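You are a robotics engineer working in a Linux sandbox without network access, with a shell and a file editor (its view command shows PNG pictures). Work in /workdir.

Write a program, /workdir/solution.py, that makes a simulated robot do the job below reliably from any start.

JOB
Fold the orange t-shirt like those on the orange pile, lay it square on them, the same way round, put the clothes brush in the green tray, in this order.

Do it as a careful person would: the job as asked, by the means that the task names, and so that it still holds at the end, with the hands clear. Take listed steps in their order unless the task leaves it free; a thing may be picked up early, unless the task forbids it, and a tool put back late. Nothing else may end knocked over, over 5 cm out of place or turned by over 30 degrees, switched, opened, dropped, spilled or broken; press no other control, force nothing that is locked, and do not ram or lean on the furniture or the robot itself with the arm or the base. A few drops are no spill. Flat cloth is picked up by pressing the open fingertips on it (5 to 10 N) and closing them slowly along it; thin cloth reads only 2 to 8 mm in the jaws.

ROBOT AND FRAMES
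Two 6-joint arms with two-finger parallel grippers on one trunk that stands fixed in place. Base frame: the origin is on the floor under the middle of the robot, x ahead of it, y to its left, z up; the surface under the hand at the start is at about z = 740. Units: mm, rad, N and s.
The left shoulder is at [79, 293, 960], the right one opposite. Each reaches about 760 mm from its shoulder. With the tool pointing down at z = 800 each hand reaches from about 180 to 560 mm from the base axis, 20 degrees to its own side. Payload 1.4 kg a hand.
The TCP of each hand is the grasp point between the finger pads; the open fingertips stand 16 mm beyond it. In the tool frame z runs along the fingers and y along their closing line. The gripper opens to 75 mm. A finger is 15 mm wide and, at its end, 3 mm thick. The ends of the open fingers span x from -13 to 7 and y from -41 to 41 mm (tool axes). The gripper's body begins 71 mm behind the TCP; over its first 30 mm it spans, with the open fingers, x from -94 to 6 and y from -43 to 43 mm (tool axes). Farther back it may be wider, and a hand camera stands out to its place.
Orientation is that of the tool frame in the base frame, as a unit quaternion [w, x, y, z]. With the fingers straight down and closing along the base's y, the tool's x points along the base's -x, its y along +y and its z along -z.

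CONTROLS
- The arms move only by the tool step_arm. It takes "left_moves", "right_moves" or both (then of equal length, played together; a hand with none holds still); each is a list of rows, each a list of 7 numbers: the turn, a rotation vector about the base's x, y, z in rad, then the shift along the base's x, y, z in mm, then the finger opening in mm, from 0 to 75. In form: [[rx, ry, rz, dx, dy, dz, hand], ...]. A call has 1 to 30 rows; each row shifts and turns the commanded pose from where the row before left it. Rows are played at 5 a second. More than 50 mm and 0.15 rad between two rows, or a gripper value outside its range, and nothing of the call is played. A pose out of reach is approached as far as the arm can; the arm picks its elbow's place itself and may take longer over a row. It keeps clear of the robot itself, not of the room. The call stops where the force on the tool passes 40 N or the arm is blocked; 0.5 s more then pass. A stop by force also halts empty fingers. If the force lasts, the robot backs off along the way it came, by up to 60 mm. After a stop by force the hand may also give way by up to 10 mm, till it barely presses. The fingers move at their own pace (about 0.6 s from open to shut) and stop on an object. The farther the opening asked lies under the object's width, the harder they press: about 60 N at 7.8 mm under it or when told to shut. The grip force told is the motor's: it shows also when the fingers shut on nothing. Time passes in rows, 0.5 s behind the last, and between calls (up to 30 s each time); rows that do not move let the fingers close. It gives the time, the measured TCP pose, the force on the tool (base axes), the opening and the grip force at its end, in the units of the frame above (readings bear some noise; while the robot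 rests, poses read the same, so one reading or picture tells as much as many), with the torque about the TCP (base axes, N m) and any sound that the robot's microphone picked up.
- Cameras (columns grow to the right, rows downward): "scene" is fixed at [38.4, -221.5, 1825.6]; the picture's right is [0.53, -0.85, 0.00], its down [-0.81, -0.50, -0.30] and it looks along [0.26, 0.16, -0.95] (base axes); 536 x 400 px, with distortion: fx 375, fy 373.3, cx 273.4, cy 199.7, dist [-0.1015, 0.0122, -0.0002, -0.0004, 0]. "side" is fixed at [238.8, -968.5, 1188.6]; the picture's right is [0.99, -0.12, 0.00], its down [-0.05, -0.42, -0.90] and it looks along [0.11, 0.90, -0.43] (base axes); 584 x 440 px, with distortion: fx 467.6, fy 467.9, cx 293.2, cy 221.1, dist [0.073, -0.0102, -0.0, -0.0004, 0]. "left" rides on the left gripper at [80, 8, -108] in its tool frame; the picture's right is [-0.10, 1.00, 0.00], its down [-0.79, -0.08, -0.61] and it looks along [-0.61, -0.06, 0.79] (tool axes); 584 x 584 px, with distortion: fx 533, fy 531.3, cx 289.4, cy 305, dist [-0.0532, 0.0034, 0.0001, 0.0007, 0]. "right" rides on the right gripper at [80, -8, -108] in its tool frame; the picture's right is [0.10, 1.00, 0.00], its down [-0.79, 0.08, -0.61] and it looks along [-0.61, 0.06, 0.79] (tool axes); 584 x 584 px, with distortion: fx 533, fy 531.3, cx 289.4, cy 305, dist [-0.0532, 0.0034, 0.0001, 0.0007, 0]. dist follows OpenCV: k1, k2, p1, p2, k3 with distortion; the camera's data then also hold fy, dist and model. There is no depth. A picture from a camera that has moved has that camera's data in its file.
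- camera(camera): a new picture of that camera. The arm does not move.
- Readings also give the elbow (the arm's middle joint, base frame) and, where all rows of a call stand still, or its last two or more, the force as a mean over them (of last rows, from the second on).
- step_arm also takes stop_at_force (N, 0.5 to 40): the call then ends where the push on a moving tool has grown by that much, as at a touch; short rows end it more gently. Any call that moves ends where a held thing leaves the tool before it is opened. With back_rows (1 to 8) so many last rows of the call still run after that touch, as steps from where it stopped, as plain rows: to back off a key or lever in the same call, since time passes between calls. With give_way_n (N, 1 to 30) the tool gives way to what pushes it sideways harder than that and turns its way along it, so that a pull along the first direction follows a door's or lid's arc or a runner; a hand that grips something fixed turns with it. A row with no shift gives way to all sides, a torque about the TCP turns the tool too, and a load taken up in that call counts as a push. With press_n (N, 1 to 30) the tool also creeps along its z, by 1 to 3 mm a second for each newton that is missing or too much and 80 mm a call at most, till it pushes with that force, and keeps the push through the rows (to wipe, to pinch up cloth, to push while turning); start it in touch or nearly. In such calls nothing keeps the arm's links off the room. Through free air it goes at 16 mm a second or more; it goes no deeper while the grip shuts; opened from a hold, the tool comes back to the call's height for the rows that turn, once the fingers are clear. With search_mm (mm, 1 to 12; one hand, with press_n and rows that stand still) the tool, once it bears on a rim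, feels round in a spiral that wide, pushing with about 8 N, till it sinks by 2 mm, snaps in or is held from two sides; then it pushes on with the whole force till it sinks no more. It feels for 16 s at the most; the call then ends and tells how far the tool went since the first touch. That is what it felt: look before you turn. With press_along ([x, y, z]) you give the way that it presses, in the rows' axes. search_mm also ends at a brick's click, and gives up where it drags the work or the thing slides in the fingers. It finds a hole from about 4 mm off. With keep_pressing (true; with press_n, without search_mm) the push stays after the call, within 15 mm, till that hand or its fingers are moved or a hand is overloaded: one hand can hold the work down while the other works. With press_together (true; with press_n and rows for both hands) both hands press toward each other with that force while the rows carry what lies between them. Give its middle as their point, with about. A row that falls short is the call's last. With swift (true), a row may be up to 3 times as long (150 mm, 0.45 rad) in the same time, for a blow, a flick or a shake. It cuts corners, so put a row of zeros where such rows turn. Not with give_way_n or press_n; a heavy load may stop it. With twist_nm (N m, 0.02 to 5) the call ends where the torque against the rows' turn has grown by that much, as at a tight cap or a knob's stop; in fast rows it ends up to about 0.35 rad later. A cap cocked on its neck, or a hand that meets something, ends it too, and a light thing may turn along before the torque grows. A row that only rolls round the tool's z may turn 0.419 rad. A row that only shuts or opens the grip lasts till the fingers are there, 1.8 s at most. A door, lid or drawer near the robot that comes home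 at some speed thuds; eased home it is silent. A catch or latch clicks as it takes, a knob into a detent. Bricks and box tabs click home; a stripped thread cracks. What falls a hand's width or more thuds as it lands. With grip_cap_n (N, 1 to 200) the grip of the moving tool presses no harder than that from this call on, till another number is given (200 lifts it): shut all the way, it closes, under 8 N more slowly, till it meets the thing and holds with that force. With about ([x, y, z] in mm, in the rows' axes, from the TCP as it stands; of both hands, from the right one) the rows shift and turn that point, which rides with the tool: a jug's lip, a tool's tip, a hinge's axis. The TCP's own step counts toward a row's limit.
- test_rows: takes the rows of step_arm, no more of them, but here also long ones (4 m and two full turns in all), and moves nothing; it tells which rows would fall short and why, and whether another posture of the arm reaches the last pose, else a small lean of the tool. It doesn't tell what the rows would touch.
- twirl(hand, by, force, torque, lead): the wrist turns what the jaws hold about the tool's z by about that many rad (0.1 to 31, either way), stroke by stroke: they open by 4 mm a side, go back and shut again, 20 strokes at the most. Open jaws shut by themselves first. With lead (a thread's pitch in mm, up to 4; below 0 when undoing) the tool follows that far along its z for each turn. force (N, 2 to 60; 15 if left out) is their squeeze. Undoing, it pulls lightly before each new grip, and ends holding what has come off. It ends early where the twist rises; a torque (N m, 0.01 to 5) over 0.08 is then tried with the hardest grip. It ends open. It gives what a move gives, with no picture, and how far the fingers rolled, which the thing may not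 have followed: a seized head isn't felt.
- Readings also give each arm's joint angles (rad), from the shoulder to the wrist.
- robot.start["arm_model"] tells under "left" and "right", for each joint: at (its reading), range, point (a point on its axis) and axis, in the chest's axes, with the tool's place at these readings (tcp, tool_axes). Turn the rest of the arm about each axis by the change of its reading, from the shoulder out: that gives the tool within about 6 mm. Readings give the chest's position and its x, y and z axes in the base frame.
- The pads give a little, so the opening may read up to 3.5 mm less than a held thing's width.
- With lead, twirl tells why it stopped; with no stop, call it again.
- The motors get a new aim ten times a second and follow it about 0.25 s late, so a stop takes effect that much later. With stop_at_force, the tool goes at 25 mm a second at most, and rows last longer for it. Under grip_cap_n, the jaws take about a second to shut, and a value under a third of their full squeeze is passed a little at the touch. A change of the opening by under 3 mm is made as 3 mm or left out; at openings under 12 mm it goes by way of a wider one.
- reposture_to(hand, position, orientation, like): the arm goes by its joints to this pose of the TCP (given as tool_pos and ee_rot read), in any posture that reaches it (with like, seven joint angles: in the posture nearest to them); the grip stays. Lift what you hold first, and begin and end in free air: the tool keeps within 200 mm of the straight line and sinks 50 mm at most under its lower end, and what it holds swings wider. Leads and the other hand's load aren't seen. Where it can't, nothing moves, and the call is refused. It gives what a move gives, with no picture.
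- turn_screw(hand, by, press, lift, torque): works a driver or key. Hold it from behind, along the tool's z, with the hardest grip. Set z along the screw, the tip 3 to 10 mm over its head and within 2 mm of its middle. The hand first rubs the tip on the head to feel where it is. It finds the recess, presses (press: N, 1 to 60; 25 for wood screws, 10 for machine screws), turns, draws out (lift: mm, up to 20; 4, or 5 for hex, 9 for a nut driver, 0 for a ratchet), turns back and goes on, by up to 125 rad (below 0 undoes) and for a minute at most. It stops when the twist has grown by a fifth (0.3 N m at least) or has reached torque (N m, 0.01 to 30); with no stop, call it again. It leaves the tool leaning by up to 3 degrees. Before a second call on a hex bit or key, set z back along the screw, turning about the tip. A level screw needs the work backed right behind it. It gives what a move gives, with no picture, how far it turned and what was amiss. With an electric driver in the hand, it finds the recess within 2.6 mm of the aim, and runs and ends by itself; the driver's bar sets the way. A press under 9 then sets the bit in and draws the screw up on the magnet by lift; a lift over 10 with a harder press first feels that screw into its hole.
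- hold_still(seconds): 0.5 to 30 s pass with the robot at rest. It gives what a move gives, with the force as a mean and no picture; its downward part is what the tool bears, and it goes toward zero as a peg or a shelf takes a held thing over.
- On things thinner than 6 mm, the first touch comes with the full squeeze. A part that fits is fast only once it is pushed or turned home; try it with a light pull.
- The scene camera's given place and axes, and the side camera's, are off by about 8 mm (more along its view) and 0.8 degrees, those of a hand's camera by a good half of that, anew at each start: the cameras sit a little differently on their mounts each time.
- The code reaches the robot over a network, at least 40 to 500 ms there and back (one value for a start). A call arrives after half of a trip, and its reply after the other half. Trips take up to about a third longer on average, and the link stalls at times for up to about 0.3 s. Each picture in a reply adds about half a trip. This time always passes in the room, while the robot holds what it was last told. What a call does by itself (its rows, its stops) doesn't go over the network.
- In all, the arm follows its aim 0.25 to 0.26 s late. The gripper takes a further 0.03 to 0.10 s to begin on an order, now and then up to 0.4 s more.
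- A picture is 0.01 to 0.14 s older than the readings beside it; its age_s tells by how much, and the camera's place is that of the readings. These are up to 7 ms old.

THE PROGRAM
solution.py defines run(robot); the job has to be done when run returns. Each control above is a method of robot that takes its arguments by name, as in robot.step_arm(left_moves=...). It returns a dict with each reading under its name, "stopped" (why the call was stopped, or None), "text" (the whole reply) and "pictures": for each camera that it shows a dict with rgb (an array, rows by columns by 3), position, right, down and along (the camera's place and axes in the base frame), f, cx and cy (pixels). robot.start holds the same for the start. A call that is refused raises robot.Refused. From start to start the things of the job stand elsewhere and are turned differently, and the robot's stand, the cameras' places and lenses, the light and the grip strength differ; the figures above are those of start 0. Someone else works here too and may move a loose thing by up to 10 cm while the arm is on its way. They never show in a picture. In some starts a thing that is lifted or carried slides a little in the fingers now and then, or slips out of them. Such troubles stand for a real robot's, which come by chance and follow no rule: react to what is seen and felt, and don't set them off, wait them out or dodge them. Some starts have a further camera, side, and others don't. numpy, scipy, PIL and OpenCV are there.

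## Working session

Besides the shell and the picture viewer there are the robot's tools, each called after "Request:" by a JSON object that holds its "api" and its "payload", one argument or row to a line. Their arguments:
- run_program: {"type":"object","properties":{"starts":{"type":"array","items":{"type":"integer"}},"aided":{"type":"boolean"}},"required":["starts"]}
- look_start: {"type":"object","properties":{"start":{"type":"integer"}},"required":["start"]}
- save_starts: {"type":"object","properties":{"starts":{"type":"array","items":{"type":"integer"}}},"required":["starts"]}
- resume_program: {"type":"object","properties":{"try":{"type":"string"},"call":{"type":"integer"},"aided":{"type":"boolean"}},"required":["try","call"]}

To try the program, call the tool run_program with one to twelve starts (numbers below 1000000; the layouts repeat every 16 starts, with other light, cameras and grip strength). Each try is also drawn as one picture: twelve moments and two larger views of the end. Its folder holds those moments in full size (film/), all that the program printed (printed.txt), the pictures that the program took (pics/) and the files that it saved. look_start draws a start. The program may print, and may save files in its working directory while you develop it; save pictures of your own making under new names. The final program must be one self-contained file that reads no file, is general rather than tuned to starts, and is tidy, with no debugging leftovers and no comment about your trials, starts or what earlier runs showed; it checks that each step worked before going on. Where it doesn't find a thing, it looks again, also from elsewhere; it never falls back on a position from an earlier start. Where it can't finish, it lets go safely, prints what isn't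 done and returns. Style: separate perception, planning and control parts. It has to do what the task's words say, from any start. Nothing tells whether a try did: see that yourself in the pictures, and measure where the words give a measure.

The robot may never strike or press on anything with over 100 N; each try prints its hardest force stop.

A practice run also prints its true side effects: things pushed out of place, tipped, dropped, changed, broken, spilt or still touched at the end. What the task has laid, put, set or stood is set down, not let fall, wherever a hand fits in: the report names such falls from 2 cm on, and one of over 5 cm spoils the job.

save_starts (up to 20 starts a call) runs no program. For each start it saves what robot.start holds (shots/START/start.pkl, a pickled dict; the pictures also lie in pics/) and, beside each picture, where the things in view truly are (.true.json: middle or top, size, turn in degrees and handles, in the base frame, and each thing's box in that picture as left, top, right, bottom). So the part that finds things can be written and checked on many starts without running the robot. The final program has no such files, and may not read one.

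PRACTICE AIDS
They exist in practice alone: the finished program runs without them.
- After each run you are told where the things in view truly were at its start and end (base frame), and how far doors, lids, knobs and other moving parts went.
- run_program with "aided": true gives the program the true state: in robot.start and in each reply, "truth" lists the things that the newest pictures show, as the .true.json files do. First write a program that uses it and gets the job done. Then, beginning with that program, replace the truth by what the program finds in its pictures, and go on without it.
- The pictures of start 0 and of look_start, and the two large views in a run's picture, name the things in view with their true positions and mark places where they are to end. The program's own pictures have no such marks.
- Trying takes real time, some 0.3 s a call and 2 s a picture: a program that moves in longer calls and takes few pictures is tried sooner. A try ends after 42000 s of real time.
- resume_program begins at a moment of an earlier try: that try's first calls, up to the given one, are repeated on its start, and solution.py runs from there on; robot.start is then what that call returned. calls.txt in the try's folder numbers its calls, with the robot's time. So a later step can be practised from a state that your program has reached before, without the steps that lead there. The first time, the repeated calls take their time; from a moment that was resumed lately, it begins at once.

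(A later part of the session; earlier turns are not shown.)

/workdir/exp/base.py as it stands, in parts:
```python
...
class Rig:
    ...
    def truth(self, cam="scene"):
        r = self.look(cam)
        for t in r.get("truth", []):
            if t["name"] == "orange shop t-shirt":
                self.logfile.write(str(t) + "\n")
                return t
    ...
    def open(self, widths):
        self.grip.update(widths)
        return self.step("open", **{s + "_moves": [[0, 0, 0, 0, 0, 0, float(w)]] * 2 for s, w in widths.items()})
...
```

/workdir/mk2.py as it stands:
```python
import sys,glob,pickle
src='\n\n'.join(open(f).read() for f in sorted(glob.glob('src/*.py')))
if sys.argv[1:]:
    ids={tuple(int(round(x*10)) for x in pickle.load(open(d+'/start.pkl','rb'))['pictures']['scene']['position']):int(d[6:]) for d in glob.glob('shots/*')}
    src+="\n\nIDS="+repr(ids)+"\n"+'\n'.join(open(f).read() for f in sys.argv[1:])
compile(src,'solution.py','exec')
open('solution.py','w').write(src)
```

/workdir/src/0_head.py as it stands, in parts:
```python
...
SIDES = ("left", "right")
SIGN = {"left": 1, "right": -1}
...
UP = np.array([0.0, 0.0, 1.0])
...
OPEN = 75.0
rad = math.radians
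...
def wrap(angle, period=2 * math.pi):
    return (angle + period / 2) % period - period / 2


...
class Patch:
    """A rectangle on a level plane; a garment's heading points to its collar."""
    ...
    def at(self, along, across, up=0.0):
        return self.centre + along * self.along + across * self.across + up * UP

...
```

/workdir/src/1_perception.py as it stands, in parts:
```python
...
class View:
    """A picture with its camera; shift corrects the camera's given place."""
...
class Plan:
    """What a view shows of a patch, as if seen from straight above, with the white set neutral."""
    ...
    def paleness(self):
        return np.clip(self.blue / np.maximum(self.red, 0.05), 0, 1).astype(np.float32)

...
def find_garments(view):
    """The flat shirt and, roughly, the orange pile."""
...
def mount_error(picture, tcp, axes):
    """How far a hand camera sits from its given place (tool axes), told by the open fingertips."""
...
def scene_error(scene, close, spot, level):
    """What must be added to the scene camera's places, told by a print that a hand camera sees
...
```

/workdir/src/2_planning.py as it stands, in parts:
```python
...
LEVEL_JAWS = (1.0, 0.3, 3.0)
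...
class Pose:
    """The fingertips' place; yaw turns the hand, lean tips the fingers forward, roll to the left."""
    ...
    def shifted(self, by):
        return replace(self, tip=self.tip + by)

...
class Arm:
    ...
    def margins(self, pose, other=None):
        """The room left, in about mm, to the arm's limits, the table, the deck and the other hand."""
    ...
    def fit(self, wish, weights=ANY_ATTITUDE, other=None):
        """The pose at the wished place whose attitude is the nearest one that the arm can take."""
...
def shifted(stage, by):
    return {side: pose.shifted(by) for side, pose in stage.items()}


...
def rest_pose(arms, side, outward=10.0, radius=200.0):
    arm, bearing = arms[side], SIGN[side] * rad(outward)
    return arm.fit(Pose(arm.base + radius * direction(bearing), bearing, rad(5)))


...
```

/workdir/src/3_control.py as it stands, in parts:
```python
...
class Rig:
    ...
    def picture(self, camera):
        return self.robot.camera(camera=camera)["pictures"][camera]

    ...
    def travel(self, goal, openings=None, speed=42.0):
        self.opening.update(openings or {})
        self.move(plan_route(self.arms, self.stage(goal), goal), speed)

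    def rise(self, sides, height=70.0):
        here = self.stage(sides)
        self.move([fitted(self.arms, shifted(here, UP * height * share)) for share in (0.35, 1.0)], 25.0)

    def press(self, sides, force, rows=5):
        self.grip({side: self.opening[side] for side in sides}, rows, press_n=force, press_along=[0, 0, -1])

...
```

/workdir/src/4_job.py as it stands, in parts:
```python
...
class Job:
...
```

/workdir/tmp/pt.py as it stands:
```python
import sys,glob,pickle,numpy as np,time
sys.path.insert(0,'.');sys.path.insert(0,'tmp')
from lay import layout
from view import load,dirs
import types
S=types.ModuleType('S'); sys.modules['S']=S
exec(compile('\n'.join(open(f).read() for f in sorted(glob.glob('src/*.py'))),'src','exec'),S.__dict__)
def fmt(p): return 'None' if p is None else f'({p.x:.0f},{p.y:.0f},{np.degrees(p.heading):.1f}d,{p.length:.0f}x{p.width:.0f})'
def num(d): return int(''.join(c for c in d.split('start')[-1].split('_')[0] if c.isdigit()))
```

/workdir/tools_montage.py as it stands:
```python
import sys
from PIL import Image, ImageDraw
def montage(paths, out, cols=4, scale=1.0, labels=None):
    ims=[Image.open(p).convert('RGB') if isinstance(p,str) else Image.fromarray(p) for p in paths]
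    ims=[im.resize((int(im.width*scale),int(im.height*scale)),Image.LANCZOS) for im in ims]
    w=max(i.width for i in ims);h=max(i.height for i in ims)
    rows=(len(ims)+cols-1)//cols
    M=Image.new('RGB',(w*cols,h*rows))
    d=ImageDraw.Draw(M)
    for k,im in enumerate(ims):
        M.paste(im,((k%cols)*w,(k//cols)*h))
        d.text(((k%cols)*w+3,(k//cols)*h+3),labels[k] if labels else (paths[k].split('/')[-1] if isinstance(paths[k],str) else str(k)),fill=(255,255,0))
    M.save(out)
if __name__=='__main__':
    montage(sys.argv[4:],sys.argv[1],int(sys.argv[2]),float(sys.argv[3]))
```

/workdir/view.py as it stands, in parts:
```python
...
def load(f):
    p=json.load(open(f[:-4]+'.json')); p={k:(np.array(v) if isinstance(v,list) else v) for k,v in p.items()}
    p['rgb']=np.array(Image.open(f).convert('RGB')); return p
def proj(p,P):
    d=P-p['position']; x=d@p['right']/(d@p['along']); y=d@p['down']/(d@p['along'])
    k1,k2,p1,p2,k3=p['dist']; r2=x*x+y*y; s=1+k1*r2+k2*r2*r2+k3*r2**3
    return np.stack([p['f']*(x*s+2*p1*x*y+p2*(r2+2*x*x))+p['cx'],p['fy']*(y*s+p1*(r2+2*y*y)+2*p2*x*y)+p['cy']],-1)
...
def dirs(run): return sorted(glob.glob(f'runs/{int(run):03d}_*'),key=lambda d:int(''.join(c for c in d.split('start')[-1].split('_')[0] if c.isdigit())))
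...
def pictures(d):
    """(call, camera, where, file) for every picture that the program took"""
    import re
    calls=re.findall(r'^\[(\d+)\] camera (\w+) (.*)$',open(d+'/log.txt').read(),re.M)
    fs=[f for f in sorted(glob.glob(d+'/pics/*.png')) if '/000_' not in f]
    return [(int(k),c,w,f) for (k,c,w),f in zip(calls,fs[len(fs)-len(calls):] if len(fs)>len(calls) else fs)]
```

View /workdir/tmp/a.png

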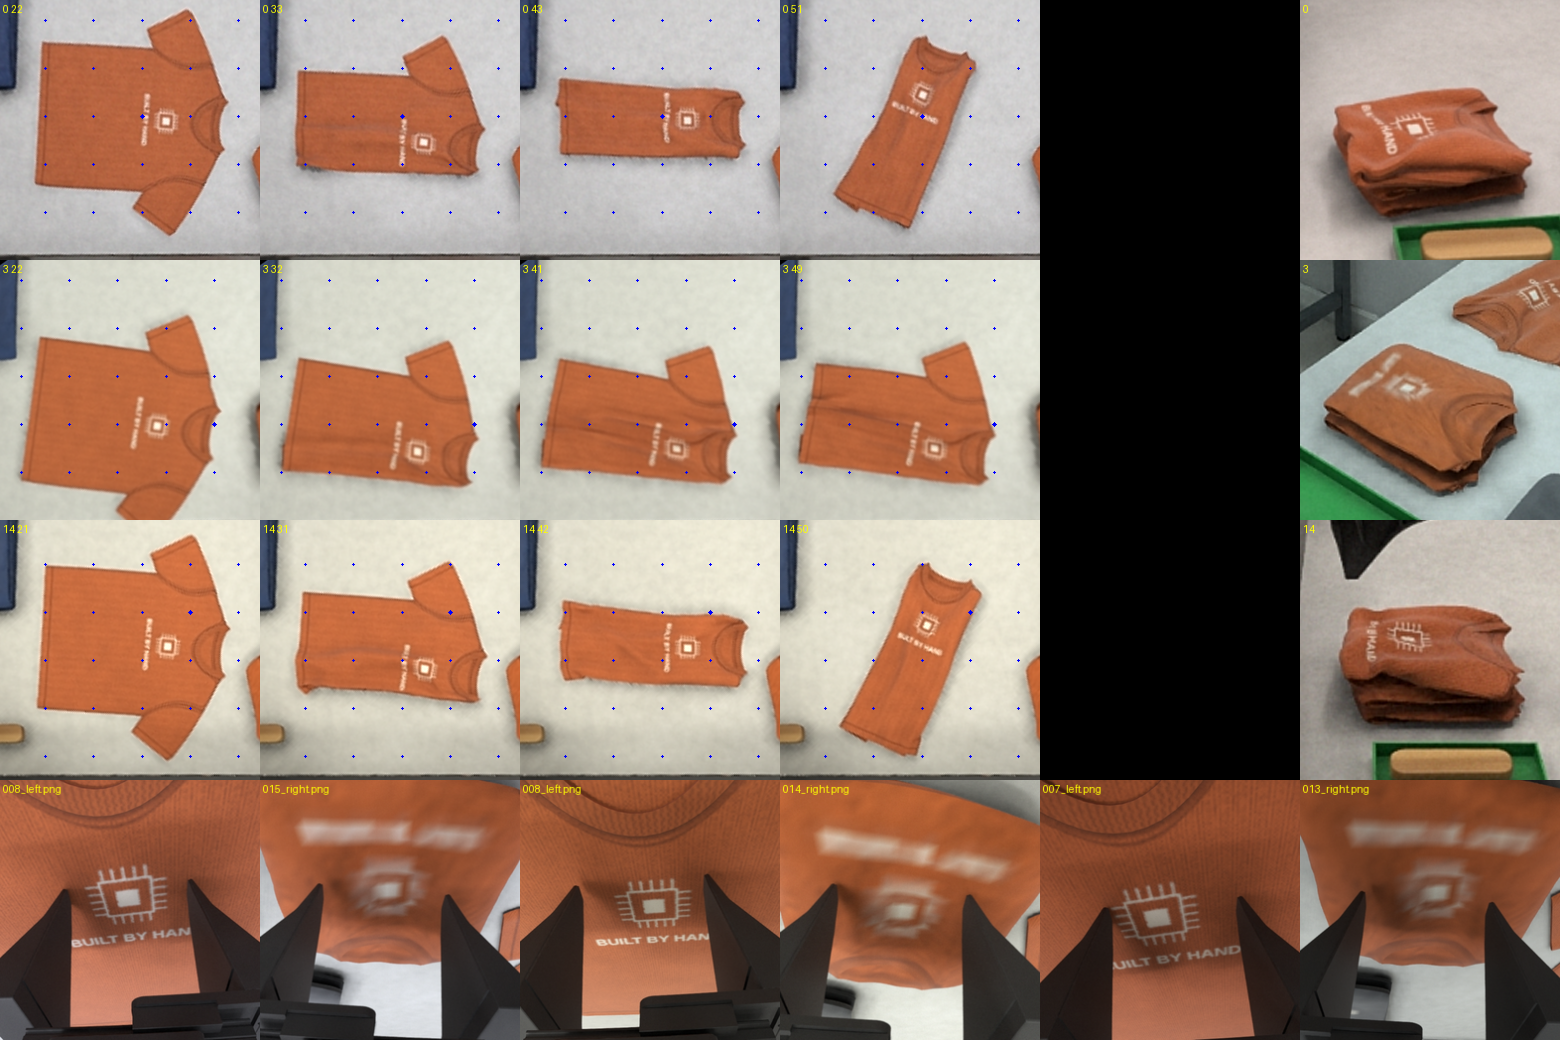

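```bash
cd /workdir
cat > exp/v1.py <<'E'
def main(robot):
    job = Job(robot); rig = job.rig
    t = robot.truth["orange shop t-shirt"]; c = np.array(t["own_corners"], float); neck = np.array(t["neck"], float)
    hem = (c[0] + c[1]) / 2; u = (hem - neck) / np.linalg.norm(hem - neck); logo = neck + 113 * u; mid = neck + 192 * u
    def inset(p): return p + (mid - p) / np.linalg.norm(mid - p) * 10
    rec = []
    for side, sg in SIGN.items():
        other = SIDES[side == "left"]
        rig.travel({other: rest_pose(job.arms, other, 20)})
        own_hem, own_cuff, far_cuff = (c[1], c[2], c[3]) if side == "left" else (c[0], c[3], c[2])
        for name, p, yaw, lean in (("logo0", logo, 0, 10), ("logo90", logo, -90, 0), ("logo90l", logo, -90, 34), ("cuff", inset(own_cuff), -90, 0), ("hem", inset(own_hem), -20, 20), ("farcuff", inset(far_cuff), -75, 34)):
            pose = job.arms[side].fit(Pose(np.array([p[0], p[1], 742.0]), sg * rad(yaw), rad(lean)), LEVEL_JAWS)
            if job.arms[side].margins(pose).min() < 0 or abs(pose.roll) > 0.15 or pose.lean > rad(41): continue
            rig.travel({side: pose.shifted(UP * 14)}, {side: OPEN})
            rig.press([side], 5, 11)
            pic = rig.picture(side); got = rig.pose(side)
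            rec.append(dict(side=side, name=name, tip=got.tip, att=got.attitude, axes=got.axes, tcp=got.tcp, pic=pic, q=rig.reading[side + "_joint angles"]))
            rig.rise([side], 40)
    pickle.dump(dict(rec=rec, truth=t), open("cal.pkl", "wb"))
E
python3 mk2.py exp/dbg.py exp/v1.py
```

```text
(no output)
```

Request:
{"api": "run_program", "payload": {
  "starts": [0,3,14,19,5,10,12],
  "aided": true
}}

```text
start 0: the program ran to its end; ended at 115 s after 51 calls; force stops 0; side effects: none; picture: runs/015_start0/film.png
truly, at the start (base frame, mm): orange shop t-shirt middle [462.0, 35.0, 742.0], its own corners (two of the hem, then the upper outer ends) [[672.0, -109.0, 742.0], [662.0, 192.0, 743.0], [353.0, 261.0, 743.0], [369.0, -199.0, 743.0]], the middle of its top edge [282.0, 29.0, 742.0], 100% lying open; clothes brush middle [363.0, 385.0, 755.0], turned -51.0 degrees; green tray top [405.0, -495.0, 744.0], turned -90.0 degrees; folded orange t-shirt middle [377.0, -326.0, 770.0], turned -76.0 degrees; folded orange t-shirt middle [384.0, -327.0, 750.0], turned -78.0 degrees
truly, at the end (base frame, mm): orange shop t-shirt middle [465.0, 37.0, 742.0], its own corners (two of the hem, then the upper outer ends) [[674.0, -107.0, 742.0], [663.0, 193.0, 742.0], [357.0, 264.0, 742.0], [370.0, -196.0, 742.0]], the middle of its top edge [285.0, 32.0, 742.0], 100% lying open; clothes brush middle [363.0, 385.0, 755.0], turned -51.0 degrees; green tray top [405.0, -495.0, 744.0], turned -90.0 degrees; folded blue t-shirt middle [747.0, 401.0, 769.0], turned -89.0 degrees; folded blue t-shirt middle [755.0, 392.0, 749.0], turned -91.0 degrees

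start 3: the program ran to its end; ended at 59 s after 27 calls; force stops 0; side effects: none; picture: runs/015_start3/film.png
truly, at the start (base frame, mm): orange shop t-shirt middle [562.0, 185.0, 742.0], its own corners (two of the hem, then the upper outer ends) [[772.0, 41.0, 742.0], [762.0, 342.0, 743.0], [453.0, 411.0, 743.0], [469.0, -49.0, 743.0]], the middle of its top edge [382.0, 179.0, 742.0], 100% lying open; clothes brush middle [480.0, 567.0, 755.0], turned -38.0 degrees; green tray top [505.0, -345.0, 744.0], turned -90.0 degrees; folded orange t-shirt middle [496.0, -166.0, 770.0], turned -86.0 degrees; folded orange t-shirt middle [503.0, -171.0, 750.0], turned -88.0 degrees; green tray middle [505.0, -345.0, 750.0], turned -90.0 degrees
truly, at the end (base frame, mm): orange shop t-shirt middle [563.0, 185.0, 742.0], its own corners (two of the hem, then the upper outer ends) [[772.0, 41.0, 742.0], [762.0, 342.0, 743.0], [453.0, 411.0, 742.0], [472.0, -49.0, 741.0]], the middle of its top edge [383.0, 177.0, 742.0], 100% lying open; clothes brush middle [480.0, 567.0, 755.0], turned -38.0 degrees; green tray top [505.0, -345.0, 744.0], turned -90.0 degrees; folded orange t-shirt middle [496.0, -166.0, 770.0], turned -86.0 degrees; folded orange t-shirt middle [503.0, -171.0, 750.0], turned -88.0 degrees; green tray middle [505.0, -345.0, 750.0], turned -90.0 degrees; folded grey t-shirt middle [847.0, -309.0, 769.0], turned -89.0 degrees

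start 14: the program ran to its end; ended at 32 s after 15 calls; force stops 1, the hardest at 48 N; side effects: shop brush is still touched; picture: runs/015_start14/film.png
truly, at the start (base frame, mm): orange shop t-shirt middle [412.0, 135.0, 742.0], its own corners (two of the hem, then the upper outer ends) [[622.0, -9.0, 742.0], [612.0, 292.0, 743.0], [303.0, 361.0, 743.0], [319.0, -99.0, 743.0]], the middle of its top edge [232.0, 129.0, 742.0], 100% lying open; clothes brush middle [256.0, 396.0, 755.0], turned -179.0 degrees; green tray top [355.0, -395.0, 744.0], turned -90.0 degrees; folded orange t-shirt middle [338.0, -214.0, 770.0], turned -83.0 degrees; folded orange t-shirt middle [345.0, -216.0, 750.0], turned -85.0 degrees; green tray middle [355.0, -395.0, 750.0], turned -90.0 degrees
truly, at the end (base frame, mm): orange shop t-shirt middle [412.0, 135.0, 742.0], its own corners (two of the hem, then the upper outer ends) [[622.0, -9.0, 742.0], [612.0, 292.0, 743.0], [303.0, 361.0, 743.0], [319.0, -99.0, 743.0]], the middle of its top edge [232.0, 129.0, 742.0], 100% lying open; clothes brush middle [256.0, 396.0, 755.0], turned -179.0 degrees; green tray top [355.0, -395.0, 744.0], turned -90.0 degrees; green tray middle [355.0, -395.0, 750.0], turned -90.0 degrees; folded orange t-shirt middle [338.0, -214.0, 770.0], turned -83.0 degrees; folded orange t-shirt middle [345.0, -216.0, 750.0], turned -85.0 degrees; folded blue t-shirt middle [697.0, 501.0, 769.0], turned -89.0 degrees; folded blue t-shirt middle [705.0, 492.0, 749.0], turned -91.0 degrees
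Traceback (most recent call last):
  File "solution.py", line 1033, in run
    (globals().get("main") or _run)(spy)
    ~~~~~~~~~~~~~~~~~~~~~~~~~~~~~~~^^^^^
  File "solution.py", line 1053, in main
    rig.travel({side: pose.shifted(UP * 14)}, {side: OPEN})
    ~~~~~~~~~~^^^^^^^^^^^^^^^^^^^^^^^^^^^^^^^^^^^^^^^^^^^^^
  File "solution.py", line 707, in travel
    self.move(plan_route(self.arms, self.stage(goal), goal), speed)
    ~~~~~~~~~^^^^^^^^^^^^^^^^^^^^^^^^^^^^^^^^^^^^^^^^^^^^^^^^^^^^^^
  File "solution.py", line 703, in move
    raise Trouble(stopped)
<run_path>.Trouble: stopped in row 13 (left hand): the force on the tool passed its limit at 48 N (the readings are from after the stop); the commanded pose is now the measured one

start 19: the program ran to its end; ended at 68 s after 27 calls; force stops 0; side effects: none; picture: runs/015_start19/film.png
truly, at the start (base frame, mm): orange shop t-shirt middle [562.0, 185.0, 742.0], its own corners (two of the hem, then the upper outer ends) [[772.0, 41.0, 742.0], [762.0, 342.0, 743.0], [453.0, 411.0, 743.0], [469.0, -49.0, 743.0]], the middle of its top edge [382.0, 179.0, 742.0], 100% lying open; clothes brush middle [480.0, 567.0, 755.0], turned -38.0 degrees; green tray top [505.0, -345.0, 744.0], turned -90.0 degrees; folded orange t-shirt middle [496.0, -166.0, 770.0], turned -86.0 degrees; folded orange t-shirt middle [503.0, -171.0, 750.0], turned -88.0 degrees; green tray middle [505.0, -345.0, 750.0], turned -90.0 degrees
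truly, at the end (base frame, mm): orange shop t-shirt middle [562.0, 185.0, 742.0], its own corners (two of the hem, then the upper outer ends) [[772.0, 41.0, 742.0], [762.0, 342.0, 743.0], [453.0, 412.0, 743.0], [469.0, -49.0, 743.0]], the middle of its top edge [382.0, 179.0, 742.0], 100% lying open; clothes brush middle [480.0, 567.0, 755.0], turned -38.0 degrees; green tray top [505.0, -345.0, 744.0], turned -90.0 degrees; folded orange t-shirt middle [496.0, -166.0, 770.0], turned -86.0 degrees; folded orange t-shirt middle [503.0, -171.0, 750.0], turned -88.0 degrees; green tray middle [505.0, -345.0, 750.0], turned -90.0 degrees; folded grey t-shirt middle [847.0, -309.0, 769.0], turned -89.0 degrees

start 5: the program ran to its end; ended at 102 s after 51 calls; force stops 0; side effects: none; picture: runs/015_start5/film.png
truly, at the start (base frame, mm): orange shop t-shirt middle [462.0, 35.0, 742.0], its own corners (two of the hem, then the upper outer ends) [[672.0, -109.0, 742.0], [662.0, 192.0, 743.0], [353.0, 261.0, 743.0], [369.0, -199.0, 743.0]], the middle of its top edge [282.0, 29.0, 742.0], 100% lying open; clothes brush middle [415.0, 429.0, 755.0], turned -62.0 degrees; green tray top [405.0, -495.0, 744.0], turned -90.0 degrees; folded orange t-shirt middle [384.0, -318.0, 770.0], turned -87.0 degrees; folded orange t-shirt middle [391.0, -324.0, 750.0], turned -90.0 degrees; green tray middle [405.0, -495.0, 750.0], turned -90.0 degrees
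truly, at the end (base frame, mm): orange shop t-shirt middle [466.0, 35.0, 742.0], its own corners (two of the hem, then the upper outer ends) [[676.0, -106.0, 742.0], [663.0, 192.0, 742.0], [357.0, 262.0, 743.0], [374.0, -198.0, 742.0]], the middle of its top edge [287.0, 29.0, 742.0], 100% lying open; clothes brush middle [415.0, 429.0, 755.0], turned -62.0 degrees; green tray top [405.0, -495.0, 744.0], turned -90.0 degrees; folded blue t-shirt middle [747.0, 401.0, 769.0], turned -89.0 degrees; folded blue t-shirt middle [755.0, 392.0, 749.0], turned -91.0 degrees

start 10: the program ran to its end; ended at 103 s after 47 calls; force stops 0; side effects: none; picture: runs/015_start10/film.png
truly, at the start (base frame, mm): orange shop t-shirt middle [512.0, 35.0, 742.0], its own corners (two of the hem, then the upper outer ends) [[722.0, -109.0, 742.0], [712.0, 192.0, 743.0], [403.0, 261.0, 743.0], [419.0, -199.0, 743.0]], the middle of its top edge [332.0, 29.0, 742.0], 100% lying open; clothes brush middle [400.0, 377.0, 755.0], turned 156.0 degrees; green tray top [455.0, -495.0, 744.0], turned -90.0 degrees; folded orange t-shirt middle [433.0, -318.0, 770.0], turned -94.0 degrees; folded orange t-shirt middle [438.0, -325.0, 750.0], turned -97.0 degrees; green tray middle [455.0, -495.0, 750.0], turned -90.0 degrees
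truly, at the end (base frame, mm): orange shop t-shirt middle [518.0, 36.0, 742.0], its own corners (two of the hem, then the upper outer ends) [[724.0, -111.0, 742.0], [717.0, 190.0, 743.0], [414.0, 265.0, 742.0], [421.0, -195.0, 742.0]], the middle of its top edge [340.0, 34.0, 742.0], 100% lying open; clothes brush middle [400.0, 377.0, 755.0], turned 156.0 degrees; green tray top [455.0, -495.0, 744.0], turned -90.0 degrees; folded blue t-shirt middle [797.0, 401.0, 769.0], turned -89.0 degrees; folded blue t-shirt middle [805.0, 392.0, 749.0], turned -91.0 degrees

start 12: the program ran to its end; ended at 93 s after 47 calls; force stops 0; side effects: none; picture: runs/015_start12/film.png
truly, at the start (base frame, mm): orange shop t-shirt middle [512.0, 35.0, 742.0], its own corners (two of the hem, then the upper outer ends) [[722.0, -109.0, 742.0], [712.0, 192.0, 743.0], [403.0, 261.0, 743.0], [419.0, -199.0, 743.0]], the middle of its top edge [332.0, 29.0, 742.0], 100% lying open; clothes brush middle [461.0, 353.0, 755.0], turned -67.0 degrees; green tray top [455.0, -495.0, 744.0], turned -90.0 degrees; folded orange t-shirt middle [438.0, -321.0, 770.0], turned -89.0 degrees; folded orange t-shirt middle [445.0, -327.0, 750.0], turned -91.0 degrees; green tray middle [455.0, -495.0, 750.0], turned -90.0 degrees
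truly, at the end (base frame, mm): orange shop t-shirt middle [517.0, 39.0, 742.0], its own corners (two of the hem, then the upper outer ends) [[722.0, -112.0, 742.0], [718.0, 189.0, 742.0], [416.0, 268.0, 742.0], [417.0, -192.0, 742.0]], the middle of its top edge [339.0, 39.0, 742.0], 100% lying open; clothes brush middle [461.0, 353.0, 755.0], turned -67.0 degrees; green tray top [455.0, -495.0, 744.0], turned -90.0 degrees; folded blue t-shirt middle [797.0, 401.0, 769.0], turned -89.0 degrees; folded blue t-shirt middle [805.0, 392.0, 749.0], turned -91.0 degrees
```

```bash
cd /workdir && cat > tmp/cal.py <<'E'
from pt import *
import cv2
from tools_montage import montage
np.set_printoptions(suppress=True,precision=0,linewidth=200)
ref=pickle.load(open('shots/3/start.pkl','rb'))['pictures']['scene']
sh,_=S.find_garments(S.View(ref)); hemf=sh.at(-sh.length/2,0)
def refview(t):
    c=np.array(t['own_corners']); n=np.array(t['neck']); hem=(c[0]+c[1])/2; h=np.arctan2(*(n-hem)[[1,0]])
    R=S.Rotation.from_rotvec([0,0,S.wrap(h-sh.heading)]).as_matrix()
    p=dict(ref); p['position']=np.array([*hem[:2],742])+R@(ref['position']-hemf)
    for k in ('right','down','along'): p[k]=R@ref[k]
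    return S.View(p)
ims=[]
for d in dirs('015'):
    try: D=pickle.load(open(d+'/cal.pkl','rb'))
    except FileNotFoundError: continue
    V=refview(D['truth']); out=f'{num(d):3d} '
    for r in D['rec']:
        m=S.mount_error(r['pic'],r['tcp'],r['axes'])
        close=S.View(r['pic'],0.0 if m is None else r['axes']@m)
        e=S.scene_error(V,close,r['tip'],742.)
        if r['name']=='logo0' and r['side']=='right': out+='\n    '
        out+=f"{r['side'][0]}:{r['name']} "+('None' if e is None else f'{-e[0]:.0f},{-e[1]:.0f}')+f",z{742-r['tip'][2]:.0f}"+(' m?' if m is None else f' m{m[0]:.0f},{m[1]:.0f},{m[2]:.0f}')+' | '
        if num(d) in (0,3):
            P=S.Patch(*r['tip'][:2],0,180,180,r['tip'][2]); a=S.Plan(close,P,1.0); b=S.Plan(V,S.replace(P,z=742.),1.0)
            im=np.dstack([a.red,a.green,a.blue]); im=(np.clip(im/im.max(),0,1)*255).astype(np.uint8).copy()
            im[cv2.Canny((b.paleness()*255).astype(np.uint8),60,110)>0]=(0,255,0)
            cv2.circle(im,(90,90),2,(0,0,255),-1); ims.append(im[::-1,::-1].copy())
    print(out)
montage(ims,'tmp/a.png',6,1.2,[str(i) for i in range(len(ims))])
E
python3 tmp/cal.py
```

```text
  0 l:logo0 2,2,z-2 m1,1,-4 | l:logo90 1,1,z-0 m1,0,-4 | l:logo90l 2,-0,z-4 m1,-0,-4 | l:cuff -0,-0,z3 m? | l:hem 7,-4,z-2 m? | l:farcuff -4,-4,z-6 m1,0,-4 | 
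    r:logo0 -2,7,z-0 m2,3,-1 | r:logo90 -6,4,z0 m2,3,0 | r:logo90l None,z1 m2,3,-0 | r:cuff -4,-5,z2 m2,3,-0 | r:hem -4,2,z3 m5,1,-8 | r:farcuff -14,8,z-0 m2,2,-2 | 
  3 l:logo0 3,-4,z2 m-6,5,-1 | l:logo90 -2,-7,z0 m-4,5,0 | l:logo90l None,z-2 m-4,5,-1 | l:cuff 5,-1,z5 m? | l:farcuff -7,-15,z5 m-4,5,-1 | r:cuff 3,-17,z-3 m-2,4,7 | 
  5 l:logo0 -1,-8,z-0 m-0,4,-4 | l:logo90 -4,-8,z-1 m1,3,-4 | l:logo90l None,z3 m0,3,-5 | l:cuff 4,-6,z1 m? | l:hem -2,8,z5 m0,4,-5 | l:farcuff -17,-8,z4 m0,3,-5 | 
    r:logo0 -2,2,z-2 m-5,0,1 | r:logo90 -3,-0,z-1 m-6,0,0 | r:logo90l -3,2,z-4 m-6,0,0 | r:cuff -1,-12,z1 m-5,1,0 | r:hem -8,-3,z-2 m-3,-2,-8 | r:farcuff -8,-0,z-7 m-5,-0,-2 | 
 10 l:logo0 -2,2,z-1 m4,2,-3 | l:logo90 -1,3,z0 m6,2,-4 | l:logo90l -0,1,z-4 m5,2,-5 | l:cuff -0,5,z0 m? | l:hem -9,12,z-6 m8,0,-11 | l:farcuff -9,-0,z-6 m5,2,-4 | 
    r:logo0 -3,-5,z-4 m-4,-3,10 | r:logo90 -4,-6,z-1 m-4,-2,10 | r:logo90l -6,-1,z-8 m-5,-2,10 | r:cuff 1,-15,z1 m-4,-2,10 | r:farcuff -13,-3,z-11 m-5,-3,10 | 
 12 l:logo0 -0,12,z-3 m8,0,1 | l:logo90 2,9,z-2 m10,1,0 | l:logo90l 2,3,z-9 m9,0,-0 | l:cuff 1,11,z-2 m? | l:hem -43,15,z-15 m? | l:farcuff -2,12,z-13 m9,0,-1 | 
    r:logo0 -4,-1,z-3 m-1,0,1 | r:logo90 -8,-5,z-3 m-1,-0,1 | r:logo90l -11,-5,z-4 m-1,-0,1 | r:cuff -2,-12,z2 m-1,-0,2 | r:farcuff -24,-3,z-10 m-1,-0,2 | 
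 19 l:logo0 3,-3,z2 m6,2,-4 | l:logo90 -2,-7,z0 m7,1,-2 | l:logo90l None,z-2 m6,1,-2 | l:cuff 1,8,z5 m? | l:farcuff -8,-16,z5 m6,2,-2 | r:cuff 5,-17,z-2 m-3,1,1 | 
```

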